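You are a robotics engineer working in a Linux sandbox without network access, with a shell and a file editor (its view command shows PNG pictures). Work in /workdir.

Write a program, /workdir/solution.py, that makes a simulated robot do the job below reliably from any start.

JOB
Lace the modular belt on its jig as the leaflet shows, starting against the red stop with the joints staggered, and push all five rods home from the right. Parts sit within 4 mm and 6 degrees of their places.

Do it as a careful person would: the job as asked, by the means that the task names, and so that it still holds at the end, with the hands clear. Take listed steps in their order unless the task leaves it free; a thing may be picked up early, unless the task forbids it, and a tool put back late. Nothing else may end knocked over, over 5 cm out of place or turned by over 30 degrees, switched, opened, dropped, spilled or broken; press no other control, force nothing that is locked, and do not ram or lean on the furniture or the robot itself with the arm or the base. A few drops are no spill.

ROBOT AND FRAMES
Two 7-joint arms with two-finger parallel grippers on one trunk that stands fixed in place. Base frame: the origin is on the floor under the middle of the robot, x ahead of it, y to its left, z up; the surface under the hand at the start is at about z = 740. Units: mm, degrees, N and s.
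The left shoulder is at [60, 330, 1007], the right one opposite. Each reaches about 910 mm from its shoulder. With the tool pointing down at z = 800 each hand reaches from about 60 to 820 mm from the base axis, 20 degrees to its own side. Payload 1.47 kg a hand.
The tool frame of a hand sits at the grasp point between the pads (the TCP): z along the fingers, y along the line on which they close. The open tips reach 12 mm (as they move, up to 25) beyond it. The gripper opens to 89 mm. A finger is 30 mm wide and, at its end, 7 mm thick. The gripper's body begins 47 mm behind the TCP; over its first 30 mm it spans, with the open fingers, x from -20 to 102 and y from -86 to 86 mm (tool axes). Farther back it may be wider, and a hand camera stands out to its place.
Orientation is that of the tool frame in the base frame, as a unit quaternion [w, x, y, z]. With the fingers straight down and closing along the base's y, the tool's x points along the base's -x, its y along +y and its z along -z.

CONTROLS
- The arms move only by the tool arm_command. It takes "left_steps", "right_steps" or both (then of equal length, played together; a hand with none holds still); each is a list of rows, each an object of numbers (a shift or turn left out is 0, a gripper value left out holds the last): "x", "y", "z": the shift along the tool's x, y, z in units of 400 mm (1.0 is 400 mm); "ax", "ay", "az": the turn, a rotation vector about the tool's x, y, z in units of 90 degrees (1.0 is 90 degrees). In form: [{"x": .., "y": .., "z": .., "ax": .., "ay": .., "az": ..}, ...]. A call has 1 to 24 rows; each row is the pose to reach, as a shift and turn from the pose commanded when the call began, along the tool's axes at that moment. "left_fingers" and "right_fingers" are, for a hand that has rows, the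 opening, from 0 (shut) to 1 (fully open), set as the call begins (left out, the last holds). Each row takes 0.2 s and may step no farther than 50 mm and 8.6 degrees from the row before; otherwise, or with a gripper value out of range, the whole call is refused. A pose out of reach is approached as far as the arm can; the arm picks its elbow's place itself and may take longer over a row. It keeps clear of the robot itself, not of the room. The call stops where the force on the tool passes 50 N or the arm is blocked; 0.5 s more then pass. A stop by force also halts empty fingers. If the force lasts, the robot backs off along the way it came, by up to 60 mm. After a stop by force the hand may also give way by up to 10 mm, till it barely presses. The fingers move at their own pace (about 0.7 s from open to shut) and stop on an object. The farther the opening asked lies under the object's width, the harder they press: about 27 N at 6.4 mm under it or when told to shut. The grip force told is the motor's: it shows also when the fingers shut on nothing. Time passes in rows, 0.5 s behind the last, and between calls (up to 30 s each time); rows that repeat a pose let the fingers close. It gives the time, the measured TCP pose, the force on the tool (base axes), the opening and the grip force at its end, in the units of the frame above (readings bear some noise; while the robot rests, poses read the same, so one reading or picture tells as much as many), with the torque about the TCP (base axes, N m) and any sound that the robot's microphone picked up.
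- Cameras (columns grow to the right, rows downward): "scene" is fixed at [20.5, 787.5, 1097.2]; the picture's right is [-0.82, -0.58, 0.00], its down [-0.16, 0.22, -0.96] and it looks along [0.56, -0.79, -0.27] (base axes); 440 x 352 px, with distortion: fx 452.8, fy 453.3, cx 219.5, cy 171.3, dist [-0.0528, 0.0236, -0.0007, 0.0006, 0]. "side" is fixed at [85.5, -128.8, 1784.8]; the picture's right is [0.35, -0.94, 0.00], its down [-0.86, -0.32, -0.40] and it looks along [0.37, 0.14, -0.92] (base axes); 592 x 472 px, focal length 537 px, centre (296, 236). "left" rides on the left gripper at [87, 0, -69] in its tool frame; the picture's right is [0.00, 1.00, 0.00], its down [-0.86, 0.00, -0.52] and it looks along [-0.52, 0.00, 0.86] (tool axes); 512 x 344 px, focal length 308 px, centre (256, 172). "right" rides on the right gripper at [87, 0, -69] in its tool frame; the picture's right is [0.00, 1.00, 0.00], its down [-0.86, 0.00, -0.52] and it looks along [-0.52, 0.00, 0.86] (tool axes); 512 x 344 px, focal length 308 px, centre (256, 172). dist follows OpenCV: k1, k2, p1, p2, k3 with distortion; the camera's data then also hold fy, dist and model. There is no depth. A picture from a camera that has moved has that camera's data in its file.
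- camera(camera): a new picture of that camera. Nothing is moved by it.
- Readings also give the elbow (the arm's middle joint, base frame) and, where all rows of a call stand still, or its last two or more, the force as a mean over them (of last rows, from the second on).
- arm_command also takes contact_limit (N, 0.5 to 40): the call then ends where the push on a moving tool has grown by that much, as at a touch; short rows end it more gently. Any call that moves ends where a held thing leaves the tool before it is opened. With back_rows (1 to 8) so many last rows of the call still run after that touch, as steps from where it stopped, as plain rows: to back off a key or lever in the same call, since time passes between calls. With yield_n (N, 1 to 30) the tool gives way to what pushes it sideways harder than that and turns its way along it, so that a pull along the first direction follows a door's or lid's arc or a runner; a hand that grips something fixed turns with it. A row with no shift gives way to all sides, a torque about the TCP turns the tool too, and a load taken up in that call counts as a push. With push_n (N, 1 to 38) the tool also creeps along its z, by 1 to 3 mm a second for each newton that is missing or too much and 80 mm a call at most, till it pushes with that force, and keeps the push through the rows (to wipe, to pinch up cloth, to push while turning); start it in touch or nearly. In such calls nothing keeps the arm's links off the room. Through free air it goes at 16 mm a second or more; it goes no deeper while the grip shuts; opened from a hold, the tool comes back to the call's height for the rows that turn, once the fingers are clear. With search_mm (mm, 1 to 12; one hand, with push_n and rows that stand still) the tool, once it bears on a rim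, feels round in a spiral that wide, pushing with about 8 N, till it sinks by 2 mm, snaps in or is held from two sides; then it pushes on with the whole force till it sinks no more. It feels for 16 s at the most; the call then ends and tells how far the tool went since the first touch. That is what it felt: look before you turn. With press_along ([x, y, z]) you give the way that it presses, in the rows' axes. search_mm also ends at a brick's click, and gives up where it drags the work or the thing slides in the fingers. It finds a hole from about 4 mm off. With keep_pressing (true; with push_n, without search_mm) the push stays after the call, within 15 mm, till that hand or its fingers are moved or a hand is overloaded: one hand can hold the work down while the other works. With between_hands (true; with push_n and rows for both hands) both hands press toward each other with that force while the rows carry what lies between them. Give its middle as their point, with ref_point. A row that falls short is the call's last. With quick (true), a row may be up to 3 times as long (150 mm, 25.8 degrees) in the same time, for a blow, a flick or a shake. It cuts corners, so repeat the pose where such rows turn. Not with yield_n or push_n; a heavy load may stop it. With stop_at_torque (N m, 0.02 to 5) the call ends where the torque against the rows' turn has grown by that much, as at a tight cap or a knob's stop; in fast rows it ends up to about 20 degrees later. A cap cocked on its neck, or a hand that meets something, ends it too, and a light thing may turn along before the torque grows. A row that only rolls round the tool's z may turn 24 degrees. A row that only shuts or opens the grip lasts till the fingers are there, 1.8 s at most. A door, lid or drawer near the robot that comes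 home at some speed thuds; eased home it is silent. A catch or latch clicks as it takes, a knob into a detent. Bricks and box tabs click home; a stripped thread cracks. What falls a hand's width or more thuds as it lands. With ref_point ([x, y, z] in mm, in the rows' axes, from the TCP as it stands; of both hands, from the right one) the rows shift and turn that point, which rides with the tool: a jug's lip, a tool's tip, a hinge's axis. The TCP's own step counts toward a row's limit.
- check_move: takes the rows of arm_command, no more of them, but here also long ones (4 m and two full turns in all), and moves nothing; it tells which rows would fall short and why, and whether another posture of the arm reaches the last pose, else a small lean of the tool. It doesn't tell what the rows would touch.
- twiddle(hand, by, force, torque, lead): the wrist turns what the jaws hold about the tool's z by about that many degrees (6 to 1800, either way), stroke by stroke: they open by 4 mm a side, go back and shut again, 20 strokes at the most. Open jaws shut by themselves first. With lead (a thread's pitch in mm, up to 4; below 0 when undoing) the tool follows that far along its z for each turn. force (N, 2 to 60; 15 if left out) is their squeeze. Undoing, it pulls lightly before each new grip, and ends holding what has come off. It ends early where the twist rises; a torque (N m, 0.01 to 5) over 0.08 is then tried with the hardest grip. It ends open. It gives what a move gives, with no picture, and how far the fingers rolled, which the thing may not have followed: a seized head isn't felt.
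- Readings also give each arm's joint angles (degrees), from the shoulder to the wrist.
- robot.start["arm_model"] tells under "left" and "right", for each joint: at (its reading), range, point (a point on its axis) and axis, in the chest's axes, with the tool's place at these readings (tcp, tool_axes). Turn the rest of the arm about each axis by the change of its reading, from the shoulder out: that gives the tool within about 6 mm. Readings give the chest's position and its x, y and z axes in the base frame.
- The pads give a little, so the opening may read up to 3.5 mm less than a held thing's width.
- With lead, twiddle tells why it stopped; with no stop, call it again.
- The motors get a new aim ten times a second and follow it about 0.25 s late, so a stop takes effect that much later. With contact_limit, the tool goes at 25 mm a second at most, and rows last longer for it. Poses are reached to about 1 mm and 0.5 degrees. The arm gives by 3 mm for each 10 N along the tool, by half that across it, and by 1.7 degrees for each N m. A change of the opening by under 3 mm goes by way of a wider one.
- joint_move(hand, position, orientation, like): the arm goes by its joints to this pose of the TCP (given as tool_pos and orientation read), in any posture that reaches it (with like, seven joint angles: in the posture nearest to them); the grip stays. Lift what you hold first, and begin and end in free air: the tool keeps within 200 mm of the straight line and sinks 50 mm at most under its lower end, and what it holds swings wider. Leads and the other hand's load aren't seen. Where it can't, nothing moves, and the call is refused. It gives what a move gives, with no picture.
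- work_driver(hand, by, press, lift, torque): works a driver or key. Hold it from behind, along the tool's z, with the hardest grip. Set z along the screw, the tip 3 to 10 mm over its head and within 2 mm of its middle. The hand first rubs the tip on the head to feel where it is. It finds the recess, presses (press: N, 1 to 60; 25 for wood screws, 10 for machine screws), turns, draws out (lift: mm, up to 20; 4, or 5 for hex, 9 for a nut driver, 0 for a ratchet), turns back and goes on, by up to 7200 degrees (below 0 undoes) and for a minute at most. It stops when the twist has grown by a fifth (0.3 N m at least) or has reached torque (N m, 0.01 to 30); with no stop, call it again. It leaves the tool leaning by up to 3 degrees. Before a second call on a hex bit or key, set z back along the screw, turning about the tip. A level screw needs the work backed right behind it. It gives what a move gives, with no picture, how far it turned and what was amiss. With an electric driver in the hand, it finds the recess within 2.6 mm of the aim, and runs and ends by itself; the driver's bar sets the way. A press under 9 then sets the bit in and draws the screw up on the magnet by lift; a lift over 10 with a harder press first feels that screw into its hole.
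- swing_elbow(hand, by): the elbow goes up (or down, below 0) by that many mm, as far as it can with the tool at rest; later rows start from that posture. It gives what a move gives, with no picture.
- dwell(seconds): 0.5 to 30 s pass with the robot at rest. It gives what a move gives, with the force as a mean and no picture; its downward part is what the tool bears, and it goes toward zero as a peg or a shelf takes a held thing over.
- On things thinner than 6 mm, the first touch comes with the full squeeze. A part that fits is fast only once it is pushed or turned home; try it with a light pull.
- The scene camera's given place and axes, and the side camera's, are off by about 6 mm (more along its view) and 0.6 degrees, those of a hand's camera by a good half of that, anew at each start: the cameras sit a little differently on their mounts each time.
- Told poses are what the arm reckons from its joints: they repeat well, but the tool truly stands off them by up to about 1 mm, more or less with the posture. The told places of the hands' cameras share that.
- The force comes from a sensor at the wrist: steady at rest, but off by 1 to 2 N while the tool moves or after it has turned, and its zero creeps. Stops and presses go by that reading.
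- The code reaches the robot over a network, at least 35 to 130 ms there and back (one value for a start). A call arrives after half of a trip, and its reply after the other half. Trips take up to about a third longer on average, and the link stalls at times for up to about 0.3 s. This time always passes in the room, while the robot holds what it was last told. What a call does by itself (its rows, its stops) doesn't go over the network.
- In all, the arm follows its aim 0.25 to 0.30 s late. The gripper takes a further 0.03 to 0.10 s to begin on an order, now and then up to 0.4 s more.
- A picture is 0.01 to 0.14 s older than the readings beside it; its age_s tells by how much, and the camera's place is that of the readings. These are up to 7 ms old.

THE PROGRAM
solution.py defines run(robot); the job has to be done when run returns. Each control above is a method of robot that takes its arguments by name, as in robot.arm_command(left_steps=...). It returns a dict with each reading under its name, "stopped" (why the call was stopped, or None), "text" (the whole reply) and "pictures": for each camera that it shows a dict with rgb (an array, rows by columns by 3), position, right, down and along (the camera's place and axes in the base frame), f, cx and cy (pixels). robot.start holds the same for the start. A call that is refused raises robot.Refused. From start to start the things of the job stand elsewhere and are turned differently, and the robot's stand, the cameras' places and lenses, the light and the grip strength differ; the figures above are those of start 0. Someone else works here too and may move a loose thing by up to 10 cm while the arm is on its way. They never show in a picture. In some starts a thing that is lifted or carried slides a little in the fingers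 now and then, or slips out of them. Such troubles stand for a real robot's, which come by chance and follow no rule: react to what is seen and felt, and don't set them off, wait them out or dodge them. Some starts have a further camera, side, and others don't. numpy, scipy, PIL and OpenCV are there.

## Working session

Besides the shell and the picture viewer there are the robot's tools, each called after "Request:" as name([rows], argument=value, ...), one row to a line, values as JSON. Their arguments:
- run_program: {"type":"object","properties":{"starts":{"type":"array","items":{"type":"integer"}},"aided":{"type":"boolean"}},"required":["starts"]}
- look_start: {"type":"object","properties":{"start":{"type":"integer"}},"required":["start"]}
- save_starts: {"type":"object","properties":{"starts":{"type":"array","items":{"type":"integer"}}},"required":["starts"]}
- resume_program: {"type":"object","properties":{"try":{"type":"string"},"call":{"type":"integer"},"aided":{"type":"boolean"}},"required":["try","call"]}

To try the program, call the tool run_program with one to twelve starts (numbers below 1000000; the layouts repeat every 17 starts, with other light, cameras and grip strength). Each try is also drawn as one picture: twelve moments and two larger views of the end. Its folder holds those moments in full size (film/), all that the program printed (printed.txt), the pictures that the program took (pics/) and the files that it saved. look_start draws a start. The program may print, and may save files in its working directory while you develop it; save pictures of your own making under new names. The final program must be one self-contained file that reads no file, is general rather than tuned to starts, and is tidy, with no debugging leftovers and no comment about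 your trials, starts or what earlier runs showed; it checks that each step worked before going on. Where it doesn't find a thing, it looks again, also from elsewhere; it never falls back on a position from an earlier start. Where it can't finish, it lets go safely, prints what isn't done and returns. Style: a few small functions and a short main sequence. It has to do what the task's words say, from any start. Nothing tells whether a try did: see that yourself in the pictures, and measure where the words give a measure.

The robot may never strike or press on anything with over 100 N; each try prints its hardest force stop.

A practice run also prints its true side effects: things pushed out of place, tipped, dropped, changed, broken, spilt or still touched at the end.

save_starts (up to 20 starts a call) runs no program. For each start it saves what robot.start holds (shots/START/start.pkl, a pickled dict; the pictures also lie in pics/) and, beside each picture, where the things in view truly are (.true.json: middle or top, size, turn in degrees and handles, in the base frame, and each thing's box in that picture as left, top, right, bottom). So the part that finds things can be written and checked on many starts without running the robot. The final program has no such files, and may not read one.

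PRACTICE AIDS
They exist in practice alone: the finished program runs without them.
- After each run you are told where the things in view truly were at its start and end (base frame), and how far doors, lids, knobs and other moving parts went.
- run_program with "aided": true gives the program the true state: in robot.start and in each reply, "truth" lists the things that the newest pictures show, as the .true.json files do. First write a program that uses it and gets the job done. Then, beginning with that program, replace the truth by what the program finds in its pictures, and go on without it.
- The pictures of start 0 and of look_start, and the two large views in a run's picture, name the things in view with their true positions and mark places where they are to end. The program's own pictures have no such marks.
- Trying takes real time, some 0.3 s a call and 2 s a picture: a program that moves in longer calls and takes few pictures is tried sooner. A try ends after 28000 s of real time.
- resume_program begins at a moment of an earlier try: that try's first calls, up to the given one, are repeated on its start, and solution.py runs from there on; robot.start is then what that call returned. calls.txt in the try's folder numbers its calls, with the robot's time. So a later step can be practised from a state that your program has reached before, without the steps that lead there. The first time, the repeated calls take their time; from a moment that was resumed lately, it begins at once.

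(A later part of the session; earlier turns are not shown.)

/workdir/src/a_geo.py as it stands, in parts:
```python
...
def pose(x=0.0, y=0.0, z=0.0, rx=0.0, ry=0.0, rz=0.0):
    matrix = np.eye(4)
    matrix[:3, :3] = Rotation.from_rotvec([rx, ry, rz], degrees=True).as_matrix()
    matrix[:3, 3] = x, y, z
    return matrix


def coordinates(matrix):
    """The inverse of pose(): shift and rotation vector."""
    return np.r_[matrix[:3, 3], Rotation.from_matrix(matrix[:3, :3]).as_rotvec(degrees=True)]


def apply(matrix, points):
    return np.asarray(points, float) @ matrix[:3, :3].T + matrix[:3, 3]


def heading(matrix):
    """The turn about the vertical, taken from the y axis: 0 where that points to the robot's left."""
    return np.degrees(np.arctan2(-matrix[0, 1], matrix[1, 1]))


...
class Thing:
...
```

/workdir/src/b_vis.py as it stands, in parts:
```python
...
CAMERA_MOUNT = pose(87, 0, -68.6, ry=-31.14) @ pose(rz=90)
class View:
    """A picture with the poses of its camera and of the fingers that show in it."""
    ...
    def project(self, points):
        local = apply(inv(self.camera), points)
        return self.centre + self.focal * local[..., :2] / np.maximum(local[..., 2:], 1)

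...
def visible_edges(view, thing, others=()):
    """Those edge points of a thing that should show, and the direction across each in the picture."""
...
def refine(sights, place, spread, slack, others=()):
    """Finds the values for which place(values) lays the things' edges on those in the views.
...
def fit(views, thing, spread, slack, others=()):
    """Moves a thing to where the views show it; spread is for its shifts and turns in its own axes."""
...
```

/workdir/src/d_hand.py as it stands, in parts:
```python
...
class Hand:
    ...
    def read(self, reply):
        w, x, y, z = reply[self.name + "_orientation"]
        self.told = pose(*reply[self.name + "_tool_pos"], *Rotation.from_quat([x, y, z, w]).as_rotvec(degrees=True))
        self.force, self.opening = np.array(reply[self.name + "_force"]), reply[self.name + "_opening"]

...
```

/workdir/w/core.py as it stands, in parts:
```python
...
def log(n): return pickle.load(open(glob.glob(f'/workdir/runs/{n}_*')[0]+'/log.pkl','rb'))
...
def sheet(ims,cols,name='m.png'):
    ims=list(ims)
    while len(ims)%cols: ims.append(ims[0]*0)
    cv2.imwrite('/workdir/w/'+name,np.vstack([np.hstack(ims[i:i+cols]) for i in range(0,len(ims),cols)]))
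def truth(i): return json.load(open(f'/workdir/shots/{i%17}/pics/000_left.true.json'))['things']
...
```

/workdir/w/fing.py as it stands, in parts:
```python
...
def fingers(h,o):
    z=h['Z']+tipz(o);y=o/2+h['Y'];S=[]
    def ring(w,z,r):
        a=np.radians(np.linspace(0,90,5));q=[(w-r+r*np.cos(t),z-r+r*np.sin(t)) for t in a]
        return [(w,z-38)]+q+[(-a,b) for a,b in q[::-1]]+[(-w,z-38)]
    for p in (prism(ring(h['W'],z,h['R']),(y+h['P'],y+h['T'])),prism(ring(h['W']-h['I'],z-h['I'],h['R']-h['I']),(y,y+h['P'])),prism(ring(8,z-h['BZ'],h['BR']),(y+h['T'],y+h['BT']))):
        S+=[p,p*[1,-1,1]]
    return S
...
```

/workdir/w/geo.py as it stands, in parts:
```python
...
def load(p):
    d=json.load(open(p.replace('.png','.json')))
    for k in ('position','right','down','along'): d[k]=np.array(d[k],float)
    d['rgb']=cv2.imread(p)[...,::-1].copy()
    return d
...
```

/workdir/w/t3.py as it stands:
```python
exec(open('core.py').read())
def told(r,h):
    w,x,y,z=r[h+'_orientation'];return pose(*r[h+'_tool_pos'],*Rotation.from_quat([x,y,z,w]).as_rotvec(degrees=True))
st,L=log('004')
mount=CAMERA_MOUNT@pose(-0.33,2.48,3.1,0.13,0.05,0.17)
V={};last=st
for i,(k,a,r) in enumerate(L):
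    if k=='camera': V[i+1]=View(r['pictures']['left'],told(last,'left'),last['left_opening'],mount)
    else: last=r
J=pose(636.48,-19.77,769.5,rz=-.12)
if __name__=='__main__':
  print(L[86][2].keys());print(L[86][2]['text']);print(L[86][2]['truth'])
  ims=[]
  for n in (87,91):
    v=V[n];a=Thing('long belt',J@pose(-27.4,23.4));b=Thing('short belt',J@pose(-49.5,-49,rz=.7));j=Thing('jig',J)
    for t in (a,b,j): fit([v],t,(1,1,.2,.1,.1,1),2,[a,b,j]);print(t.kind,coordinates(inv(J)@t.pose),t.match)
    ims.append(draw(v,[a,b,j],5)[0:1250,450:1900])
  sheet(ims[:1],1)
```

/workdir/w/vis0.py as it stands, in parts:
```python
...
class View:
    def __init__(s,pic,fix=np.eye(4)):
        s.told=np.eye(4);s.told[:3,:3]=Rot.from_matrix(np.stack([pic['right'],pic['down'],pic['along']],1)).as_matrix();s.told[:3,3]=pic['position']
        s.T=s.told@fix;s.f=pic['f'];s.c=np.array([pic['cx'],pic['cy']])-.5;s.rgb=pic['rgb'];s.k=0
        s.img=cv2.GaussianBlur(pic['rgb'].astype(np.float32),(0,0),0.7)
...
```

View /workdir/w/m.png

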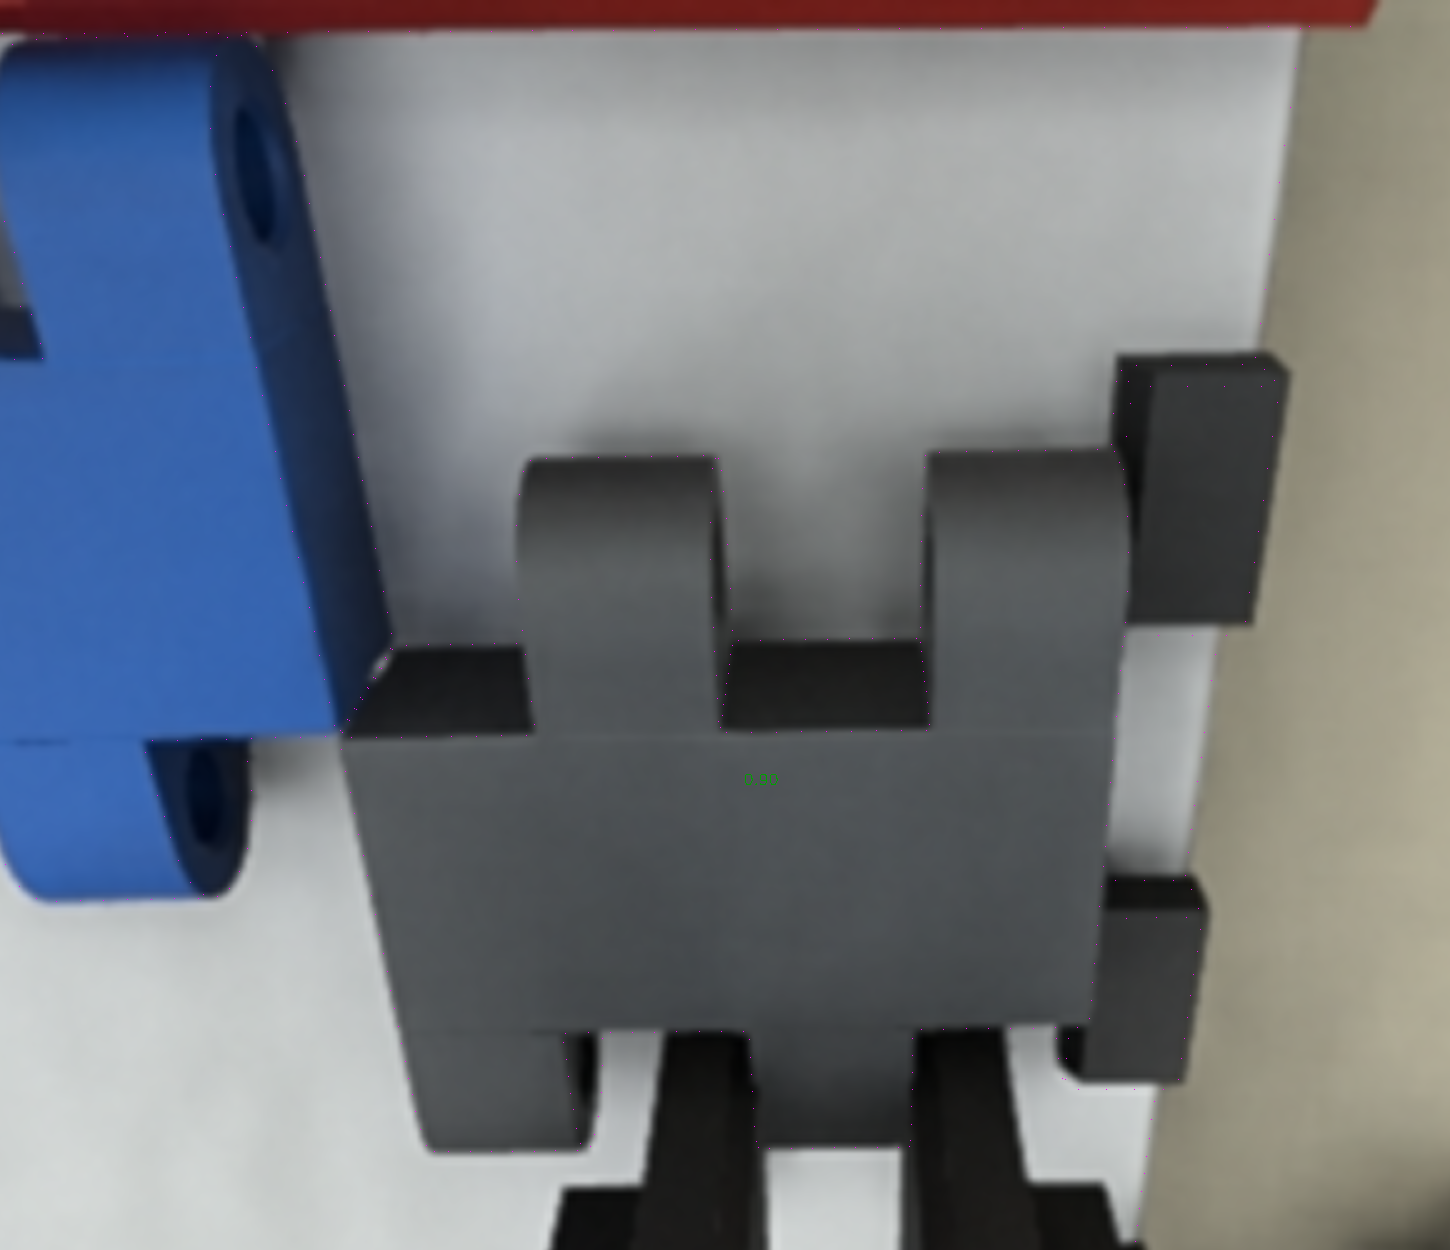

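```bash
cd /workdir/w; cat > t4.py <<'E'
__name__='x';exec(open('t3.py').read())
def tt(t):
    kind=' '.join(t['name'].split()[:2]);return Thing(kind,pose(*t['centre'][:2],t['foot_top_z'][0],rz=(t['yaw'])%180-90))
# recalibrate from views 3 and 5
views=[V[3],V[5]];jig=Thing('jig',J);second=views[1].fingers.pose
def place(x):
    global M
    M=views[0].mount=views[1].mount=mount@pose(*x[:6]);jig.pose=J@pose(*x[6:9],rz=x[9]);views[1].fingers.pose=second@pose(*x[10:])
print(refine([(v,t) for v in views for t in (jig,v.fingers)],place,(3, 3, 3, 0.4, 0.4, 0.4, 3, 3, 3, 1, 0.4, 0.4, 0.4, 0.04, 0.04, 0.04),3),coordinates(jig.pose),coordinates(inv(CAMERA_MOUNT)@M),coordinates(inv(second)@views[1].fingers.pose))
J=jig.pose
for n,v in V.items():
    v.mount=M
    ms=[tt(t) for t in L[n-1][2]['truth'] if 'module' in t['name'] and 768<t['foot_top_z'][0]<773]
    if not ms or abs(heading(v.fingers.pose))<150: continue
    j=Thing('jig',J);fit([v],j,(1,1,1,.1,.1,.1),2,ms);s=f'{n} jig {coordinates(inv(J)@j.pose)} {j.match:.2f}'
    for m in ms:
        t=m.pose;fit([v],m,(1,1,.5,.1,.1,1),2,ms+[j]);c=coordinates(inv(j.pose)@m.pose);s+=f'\n      {m.kind} {c[[0,1,2,5]]} {m.match:.2f} abs {m.pose[:2,3]} true {t[:2,3]} {heading(t):.0f}'
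    print(s)
E
python3 t4.py
```

```text
0.8033682294037323 [637.13 -18.52 768.48   0.     0.     0.04] [-0.54  2.43  3.11  0.11  0.14  0.16] [ 0.09 -0.06  0.47  0.01 -0.01 -0.01]
44 jig [-0.12 -0.12  0.91 -0.02  0.04  0.07] 0.70
      long belt [-83.45  19.18   0.3   -0.17] 0.94 abs [553.52   0.37] true [554.  -1.] -0
51 jig [ 0.04 -0.5   0.7  -0.02  0.04  0.  ] 0.72
      long belt [-83.34  18.87   0.44  -0.14] 0.93 abs [553.82  -0.23] true [554.  -1.] -0
57 jig [-0.58 -0.33  0.66  0.03  0.03 -0.02] 0.69
      long belt [-42.57  23.4    0.95  -0.17] 0.93 abs [593.98   4.53] true [594.   4.] -0
61 jig [ 0.69 -0.27  0.84 -0.08  0.1  -0.05] 0.80
      long belt [-27.79  23.05   0.35  -0.13] 0.87 abs [610.04   4.26] true [610.   3.] -0
77 jig [ 0.02  0.07  0.45 -0.02  0.02  0.02] 0.78
      short belt [-85.36 -44.92   0.5   -0.54] 0.92 abs [551.83 -63.47] true [552. -64.] -1
      long belt [-27.02  22.82   1.02  -0.09] 0.96 abs [610.11   4.34] true [610.   3.] -0
84 jig [-0.04 -0.27  0.48 -0.03  0.01  0.03] 0.63
      short belt [-85.27 -45.22   0.59   0.07] 0.94 abs [551.89 -64.12] true [552. -65.] -0
      long belt [-26.89  22.86   0.94  -0.08] 0.98 abs [610.18   4.04] true [610.   3.] -0
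87 jig [-0.49 -0.13  0.57  0.04  0.02 -0.04] 0.68
      short belt [-48.7  -49.09   0.97   0.71] 0.92 abs [587.95 -67.75] true [588. -69.] 1
      long belt [-27.32  22.5    0.82   1.39] 0.96 abs [609.33   3.84] true [609.   3.] 1
91 jig [ 0.02 -0.28  0.5  -0.02  0.01  0.02] 0.83
      short belt [-49.27 -49.02   0.68   0.92] 0.95 abs [587.94 -67.87] true [588. -69.] 1
      long belt [-27.94  22.6    0.89   1.4 ] 0.94 abs [609.19   3.77] true [609.   3.] 1
107 jig [ 0.03 -0.03  1.11 -0.02  0.02  0.03] 0.72
      short flight [-122.32   43.29    0.3    -0.61] 0.83 abs [514.78  24.59] true [515.  24.] -1
      short belt [-49.22 -50.39   0.37   0.93] 0.00 abs [588. -69.] true [588. -69.] 1
      long belt [-28.13  21.59   0.41   0.93] 0.00 abs [609.   3.] true [609.   3.] 1
114 jig [ 0.1  -0.23  0.8  -0.02  0.03  0.03] 0.70
      short flight [-122.2    42.87    0.37   -0.32] 0.82 abs [514.99  23.97] true [515.  23.] -0
      short belt [-49.3  -50.19   0.67   0.93] 0.00 abs [588. -69.] true [588. -69.] 1
      long belt [-28.21  21.78   0.71   0.93] 0.00 abs [609.   3.] true [609.   3.] 1
120 jig [ 0.09 -0.33  0.85 -0.02  0.03  0.02] 0.78
      short flight [-82.09  47.96   1.14   0.05] 0.82 abs [555.08  29.02] true [555.  28.] -0
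      short belt [-49.29 -49.17   0.38   0.74] 0.80 abs [587.98 -68.08] true [588. -69.] 1
      long belt [-27.86  22.47   0.48   1.34] 0.99 abs [609.34   3.59] true [609.   3.] 1
124 jig [ 0.29 -0.3   1.05 -0.01  0.03  0.01] 0.82
      short flight [-64.55  48.17   0.57  -0.66] 0.81 abs [572.83  29.3 ] true [572.  29.] -1
      short belt [-49.42 -49.25   0.1    0.89] 0.99 abs [588.05 -68.12] true [588. -69.] 1
      long belt [-26.84  22.93   0.34  -0.34] 0.99 abs [610.57   4.09] true [610.   3.] -0
140 jig [ 0.19 -0.24  0.49 -0.02  0.03  0.04] 0.62
      long flight [-123.06  -20.86    0.77    0.03] 0.85 abs [514.3  -39.79] true [514. -41.] -0
      short flight [-64.65  48.11   1.09  -0.74] 0.92 abs [572.62  29.26] true [572.  29.] -1
      short belt [-49.2  -49.13   0.92   0.84] 1.00 abs [588.2  -67.96] true [588. -69.] 1
      long belt [-27.3   21.8    1.03  -0.08] 0.00 abs [610.   3.] true [610.   3.] -0
147 jig [ 0.1  -0.36  0.38 -0.02  0.03  0.02] 0.77
      long flight [-122.88  -21.11    0.75    0.11] 0.83 abs [514.37 -40.13] true [514. -41.] -0
      short flight [-64.37  47.94   1.1   -0.87] 0.89 abs [572.81  28.98] true [572.  29.] -1
      short belt [-49.1  -49.17   1.01   0.81] 0.96 abs [588.19 -68.11] true [588. -69.] 1
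      long belt [-27.21  21.91   1.13  -0.06] 0.00 abs [610.   3.] true [610.   3.] -0
153 jig [-0.   -0.36  0.39 -0.01  0.02  0.03] 0.79
      long flight [-81.9  -24.77   1.4    0.27] 0.81 abs [555.26 -43.75] true [555. -44.] -0
      short flight [-64.48  48.34   0.93  -0.66] 0.86 abs [572.6   29.38] true [572.  29.] -1
      short belt [-29.38 -48.96   0.98   2.86] 1.00 abs [607.81 -67.88] true [608. -69.] 3
      long belt [-26.68  23.3    1.04  -0.09] 0.92 abs [610.43   4.38] true [610.   4.] -0
157 jig [ 0.18 -0.58  1.03 -0.03  0.    0.01] 0.72
      long flight [-65.26 -24.14   0.38   0.18] 0.80 abs [572.07 -43.3 ] true [572. -44.] -0
      short flight [-64.72  48.48   0.47  -0.62] 0.85 abs [572.55  29.32] true [572.  29.] -1
      short belt [-26.58 -48.53   0.31  -0.2 ] 0.81 abs [610.77 -67.66] true [610. -69.] -0
      long belt [-26.86  23.63   0.34   0.11] 0.83 abs [610.43   4.5 ] true [610.   4.] -0
```

```bash
cd /workdir/w; cat > t5.py <<'E'
exec(open('core.py').read())
ims=[]
for i in range(17):
    s=pickle.load(open(f'/workdir/shots/{i}/start.pkl','rb'))
    far=[(t['name'][:7],t['centre'][:2],t['yaw']%180-90) for t in truth(i) if 'module' in t['name'] and t['centre'][0]>600]
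    print(i,far,list(s['pictures']))
    xs,ys=np.meshgrid(np.arange(900,560,-1.),np.arange(420,-40,-1.),indexing='ij')
    P=np.stack([xs,ys,xs*0+745],-1)
    p=s['pictures']['left'];d=P-p['position']
    u=p['cx']+p['f']*(d@p['right'])/(d@p['along']);v=p['cy']+p['f']*(d@p['down'])/(d@p['along'])
    im=cv2.remap(np.asarray(p['rgb'])[...,::-1].copy(),u.astype(np.float32),v.astype(np.float32),cv2.INTER_LINEAR)
    for x in (600,700,800): cv2.line(im,(0,900-x),(460,900-x),(0,200,0))
    for y in (0,100,200,300): cv2.line(im,(420-y,0),(420-y,340),(0,200,0))
    cv2.putText(im,str(i),(5,25),0,.9,(0,0,255),2);ims.append(im)
sheet(ims,4)
E
python3 t5.py
```

```text
0 [('long be', [655.0, 327.0], 38.0), ('long fl', [694.0, 129.0], 15.0)] ['scene', 'right', 'left', 'side']
1 [('long be', [671.0, 294.0], 0.0), ('long fl', [662.0, 154.0], -27.0)] ['scene', 'right', 'left', 'side']
2 [('long be', [644.0, 322.0], -10.0), ('long fl', [658.0, 171.0], 9.0)] ['scene', 'right', 'left', 'side']
3 [('long be', [638.0, 256.0], 23.0), ('long fl', [668.0, 134.0], 2.0)] ['scene', 'right', 'left', 'side']
4 [('long be', [654.0, 319.0], 27.0), ('long fl', [638.0, 161.0], -23.0)] ['scene', 'right', 'left', 'side']
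5 [('long be', [725.0, 277.0], 2.0), ('long fl', [692.0, 77.0], 0.0)] ['scene', 'right', 'left', 'side']
6 [('long be', [640.0, 332.0], -18.0), ('long fl', [640.0, 172.0], 4.0)] ['scene', 'right', 'left', 'side']
7 [('long be', [666.0, 247.0], -9.0), ('long fl', [648.0, 117.0], 38.0)] ['scene', 'right', 'left', 'side']
8 [('long be', [630.0, 325.0], -19.0), ('long fl', [619.0, 168.0], 0.0)] ['scene', 'right', 'left', 'side']
9 [('long be', [661.0, 296.0], 26.0), ('long fl', [638.0, 135.0], 0.0)] ['scene', 'right', 'left', 'side']
10 [('long be', [659.0, 280.0], 7.0), ('long fl', [634.0, 151.0], -6.0)] ['scene', 'right', 'left', 'side']
11 [('long be', [664.0, 313.0], -15.0), ('long fl', [642.0, 157.0], -1.0)] ['scene', 'right', 'left', 'side']
12 [('long be', [712.0, 300.0], 0.0), ('long fl', [636.0, 160.0], 0.0)] ['scene', 'right', 'left', 'side']
13 [('long be', [641.0, 267.0], 20.0), ('long fl', [643.0, 144.0], 29.0)] ['scene', 'right', 'left', 'side']
14 [('long be', [645.0, 248.0], -13.0), ('long fl', [673.0, 93.0], 18.0)] ['scene', 'right', 'left', 'side']
15 [('long be', [706.0, 288.0], 32.0), ('long fl', [631.0, 168.0], -1.0)] ['scene', 'right', 'left', 'side']
16 [('long be', [645.0, 312.0], -10.0), ('long fl', [639.0, 162.0], -30.0)] ['scene', 'right', 'left', 'side']
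```

View /workdir/w/m.png

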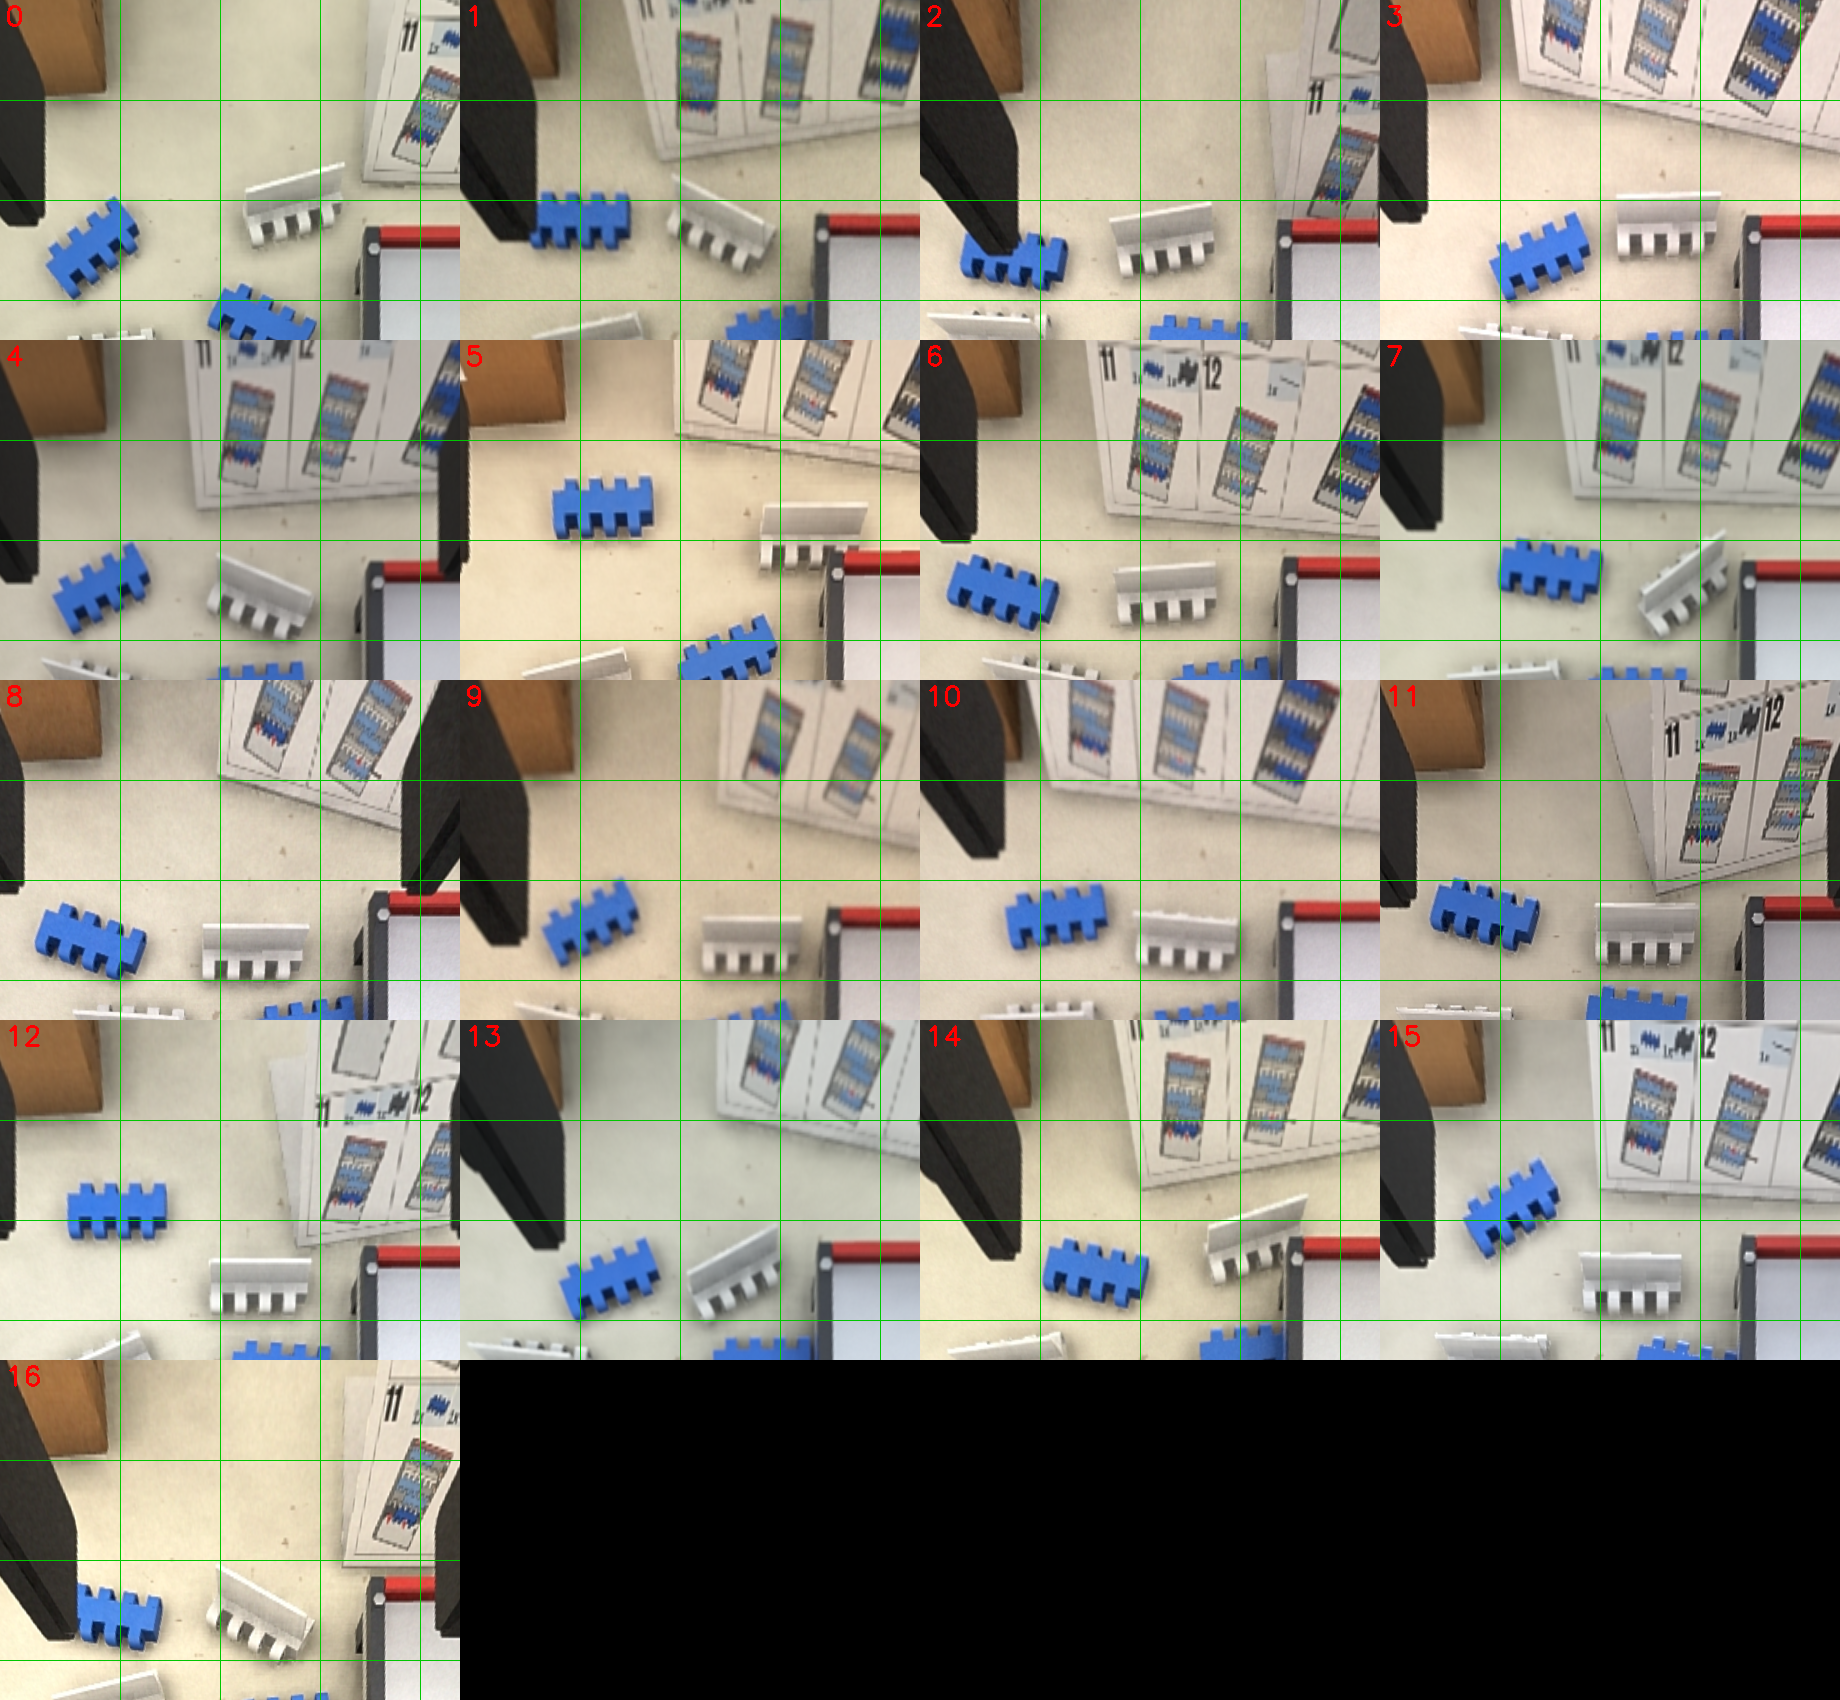

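```bash
cd /workdir/w; cat > t6.py <<'E'
exec(open('core.py').read())
def told(r,h):
    w,x,y,z=r[h+'_orientation'];return pose(*r[h+'_tool_pos'],*Rotation.from_quat([x,y,z,w]).as_rotvec(degrees=True))
st,L=log('005')
mount=CAMERA_MOUNT@pose(4.6,2.84,-0.81,-0.11,-0.45,0.04)
J=pose(637.92,-19.12,769.66,rz=-.07)
V={};last=st
for i,(k,a,r) in enumerate(L):
    if k=='camera': V[i+1]=View(r['pictures']['right'],inv(J)@told(last,'right'),last['right_opening'],mount)
    else: last=r
v=V[66]
ms=[Thing('long belt',pose(-26.6,25)),Thing('short belt',pose(-26.6,-47)),Thing('short flight',pose(-64.6,49)),Thing('long flight',pose(-64.6,-23))];j=Thing('jig',pose());rod=Thing('rod',pose(-45.6,-71,7))
al=ms+[j,rod]
for t in [j]+ms+[rod]: fit([v],t,(1,1,.5,.1,.1,1) if t is not j else (1,1,1,.05,.05,.05),2,al);print(t.kind,coordinates(inv(j.pose if t is not j else pose())@t.pose),t.match,len(visible_edges(v,t,al)[0]))
im=cv2.resize(v.image[...,::-1],None,fx=4,fy=4,interpolation=cv2.INTER_CUBIC).clip(0,255).astype(np.uint8)
for t in al:
    for q in ((v.project(apply(t.pose,visible_edges(v,t,al)[0]))+.5)*4).astype(int): cv2.circle(im,tuple(map(int,q)),1,(255,0,255),-1)
sheet([im[:1150,300:1700]],1)
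print(L[62][2]['text']);print(L[62][2].keys());print(repr(log('004')[1][85][2]['stopped']))
E
python3 t6.py
```

```text
jig [-0.05 -0.28  0.54 -0.    0.   -0.  ] 0.8137254901960784 306
long belt [-27.67  24.12  -0.34  -0.01  -0.01  -0.52] 0.9365079365079365 126
short belt [-27.64 -47.64  -0.39   0.    -0.01  -0.22] 0.9271523178807947 152
short flight [-64.55  49.28  -0.54   0.    -0.     0.  ] 0.0 3
long flight [-66.19 -23.28  -0.28  -0.01  -0.     0.1 ] 0.8679245283018868 581
rod [-46.85 -70.7    6.47   0.    -0.    -0.87] 0.0 19
time: 325.9
left_tool_pos: [479.5, 200.0, 925.1]
left_orientation: [0.004, 0.71, -0.704, -0.002]
left_force: [-0.1, 0.4, -0.1]
left_torque: [-0.05, 0.0, -0.03]
left_opening: 16.4
left_grip_force: 0.0
left_joint angles: [57.6, -3.6, -40.0, 127.1, -2.4, 56.0, -70.5]
left_elbow: [100.0, 330.0, 1302.0]
right_tool_pos: [591.6, -72.7, 840.3]
right_orientation: [0.001, 0.708, 0.706, -0.004]
right_force: [-0.2, -0.1, 0.2]
right_torque: [0.03, -0.03, -0.01]
right_opening: 0.0
right_grip_force: 22.1
right_joint angles: [-116.0, -41.9, 131.5, 94.2, 34.7, 60.6, -85.0]
right_elbow: [193.1, -147.9, 1201.9]
right joints allow a turn about the tool's z of: [270.0, -110.0]
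chest position: [-0.0, -0.2, 1006.9]
chest axes: [[1.0, 0.0, 0.0], [0.0, 1.0, 0.0], [0.0, 0.0, 1.0]]
dict_keys(['stopped', 'text', 'time', 'left_tool_pos', 'left_orientation', 'left_force', 'left_torque', 'left_opening', 'left_grip_force', 'left_joint angles', 'left_elbow', 'right_tool_pos', 'right_orientation', 'right_force', 'right_torque', 'right_opening', 'right_grip_force', 'right_joint angles', 'right_elbow', "right joints allow a turn about the tool's z of", 'chest position', 'chest axes', 'truth', 'pictures'])
"stopped in row 11 (left hand): the force on the tool changed by as much as was asked; the commanded pose now lies on the row's line, as far along as the tool got"
```

View /workdir/w/m.png

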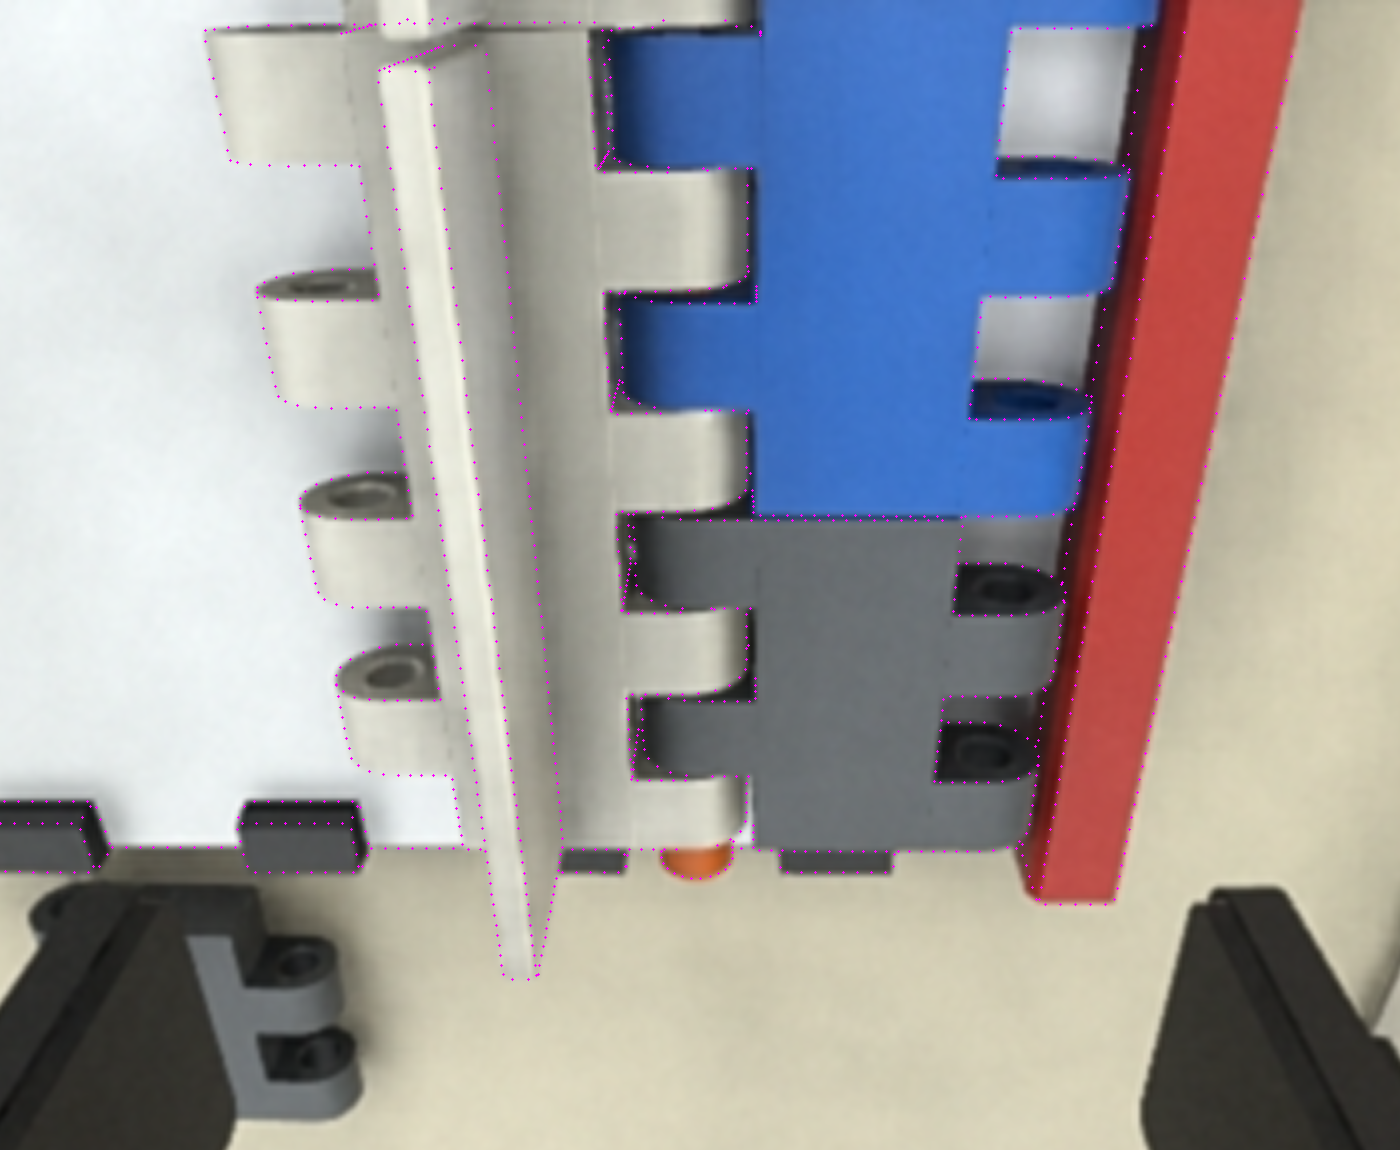

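```bash
cd /workdir; head -5 runs/005_start0/calls.txt | cut -c1-300; cat runs/005_start0/pics/260_right.json; ls -la runs/004_start0/log.pkl; df -h /workdir | tail -1; python3 - <<'E'
import pickle
st,L=pickle.load(open('runs/005_start0/log.pkl','rb'))
print(L[62][2]['pictures'].keys(), st.keys())
for i in range(17):
    s=pickle.load(open(f'/workdir/shots/{i}/start.pkl','rb'));print(i,s['left_tool_pos'],s['right_tool_pos'],s['chest position'],s['pictures']['left']['f'],s['pictures']['right']['f'],s['pictures']['left']['rgb'].shape,[k for k in s['pictures']['left'] if k not in('rgb','position','right','down','along','f','cx','cy')])
E
```

```text
1 3.2 s arm_command
2 6.5 s arm_command
3 6.7 s camera
4 10.6 s arm_command
5 10.7 s camera
{"position": [592.6, 13.8, 908.2], "right": [1.0, -0.0046, -0.0051], "down": [-0.0012, -0.852, 0.5236], "along": [-0.0068, -0.5235, -0.852], "f": 307.6, "cx": 256.0, "cy": 172.0, "age_s": 0.029}-rw-r--r-- 1 agent agent 17324247 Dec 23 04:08 runs/004_start0/log.pkl
/dev/vda        252G  1.5G   80G   2% /
dict_keys([]) dict_keys(['stopped', 'text', 'time', 'left_tool_pos', 'left_orientation', 'left_force', 'left_torque', 'left_opening', 'left_grip_force', 'left_joint angles', 'left_elbow', 'right_tool_pos', 'right_orientation', 'right_force', 'right_torque', 'right_opening', 'right_grip_force', 'right_joint angles', 'right_elbow', "left joints allow a turn about the tool's z of", 'chest position', 'chest axes', 'truth', 'pictures', 'arm_model'])
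0 [433.9, 161.6, 1054.2] [575.1, -262.3, 995.7] [-0.0, -0.2, 1006.9] 307.6 307.6 (344, 512, 3) ['age_s']
1 [377.3, 106.9, 1076.0] [434.1, -161.2, 1055.1] [0.1, -0.1, 1007.3] 307.6 307.6 (344, 512, 3) ['age_s']
2 [445.4, 128.1, 1003.5] [437.7, -150.7, 1056.9] [0.1, -0.1, 1007.2] 307.6 307.6 (344, 512, 3) ['age_s']
3 [433.4, 161.8, 1027.9] [417.1, -200.6, 1045.7] [-0.0, -0.0, 1007.0] 307.6 307.6 (344, 512, 3) ['age_s']
4 [421.5, 189.4, 1033.1] [482.1, -279.4, 1012.6] [-0.0, -0.0, 1007.1] 307.6 307.6 (344, 512, 3) ['age_s']
5 [355.8, 163.3, 1095.1] [420.9, -191.6, 1042.3] [0.0, 0.1, 1007.0] 307.6 307.6 (344, 512, 3) ['age_s']
6 [439.7, 144.1, 1045.0] [424.3, -185.1, 1065.1] [-0.0, 0.1, 1007.1] 307.6 307.6 (344, 512, 3) ['age_s']
7 [442.5, 135.3, 1046.1] [430.3, -171.8, 1013.6] [0.1, -0.1, 1007.0] 307.6 307.6 (344, 512, 3) ['age_s']
8 [464.9, 205.2, 993.0] [395.6, -239.5, 1102.5] [0.1, -0.1, 1007.2] 307.6 307.6 (344, 512, 3) ['age_s']
9 [365.6, 141.5, 1096.0] [424.0, -256.8, 1015.6] [-0.2, -0.1, 1006.9] 307.6 307.6 (344, 512, 3) ['age_s']
10 [475.5, 123.5, 1038.3] [418.7, -197.7, 1077.6] [0.1, -0.1, 1007.2] 307.6 307.6 (344, 512, 3) ['age_s']
11 [425.0, 182.6, 1024.1] [399.4, -233.6, 1054.9] [-0.2, -0.1, 1006.9] 307.6 307.6 (344, 512, 3) ['age_s']
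12 [425.3, 182.4, 1066.4] [425.0, -182.4, 1040.9] [-0.1, -0.1, 1007.0] 307.6 307.6 (344, 512, 3) ['age_s']
13 [445.2, 125.8, 1023.1] [576.7, -328.8, 1018.6] [0.1, 0.1, 1006.9] 307.6 307.6 (344, 512, 3) ['age_s']
14 [440.2, 141.6, 1010.6] [412.6, -210.5, 1066.6] [-0.1, 0.0, 1006.9] 307.6 307.6 (344, 512, 3) ['age_s']
15 [365.2, 141.0, 1082.1] [428.7, -174.1, 1064.4] [0.0, 0.0, 1007.2] 307.6 307.6 (344, 512, 3) ['age_s']
16 [429.2, 172.6, 996.3] [502.1, -276.6, 996.5] [0.0, -0.0, 1007.0] 307.6 307.6 (344, 512, 3) ['age_s']
```

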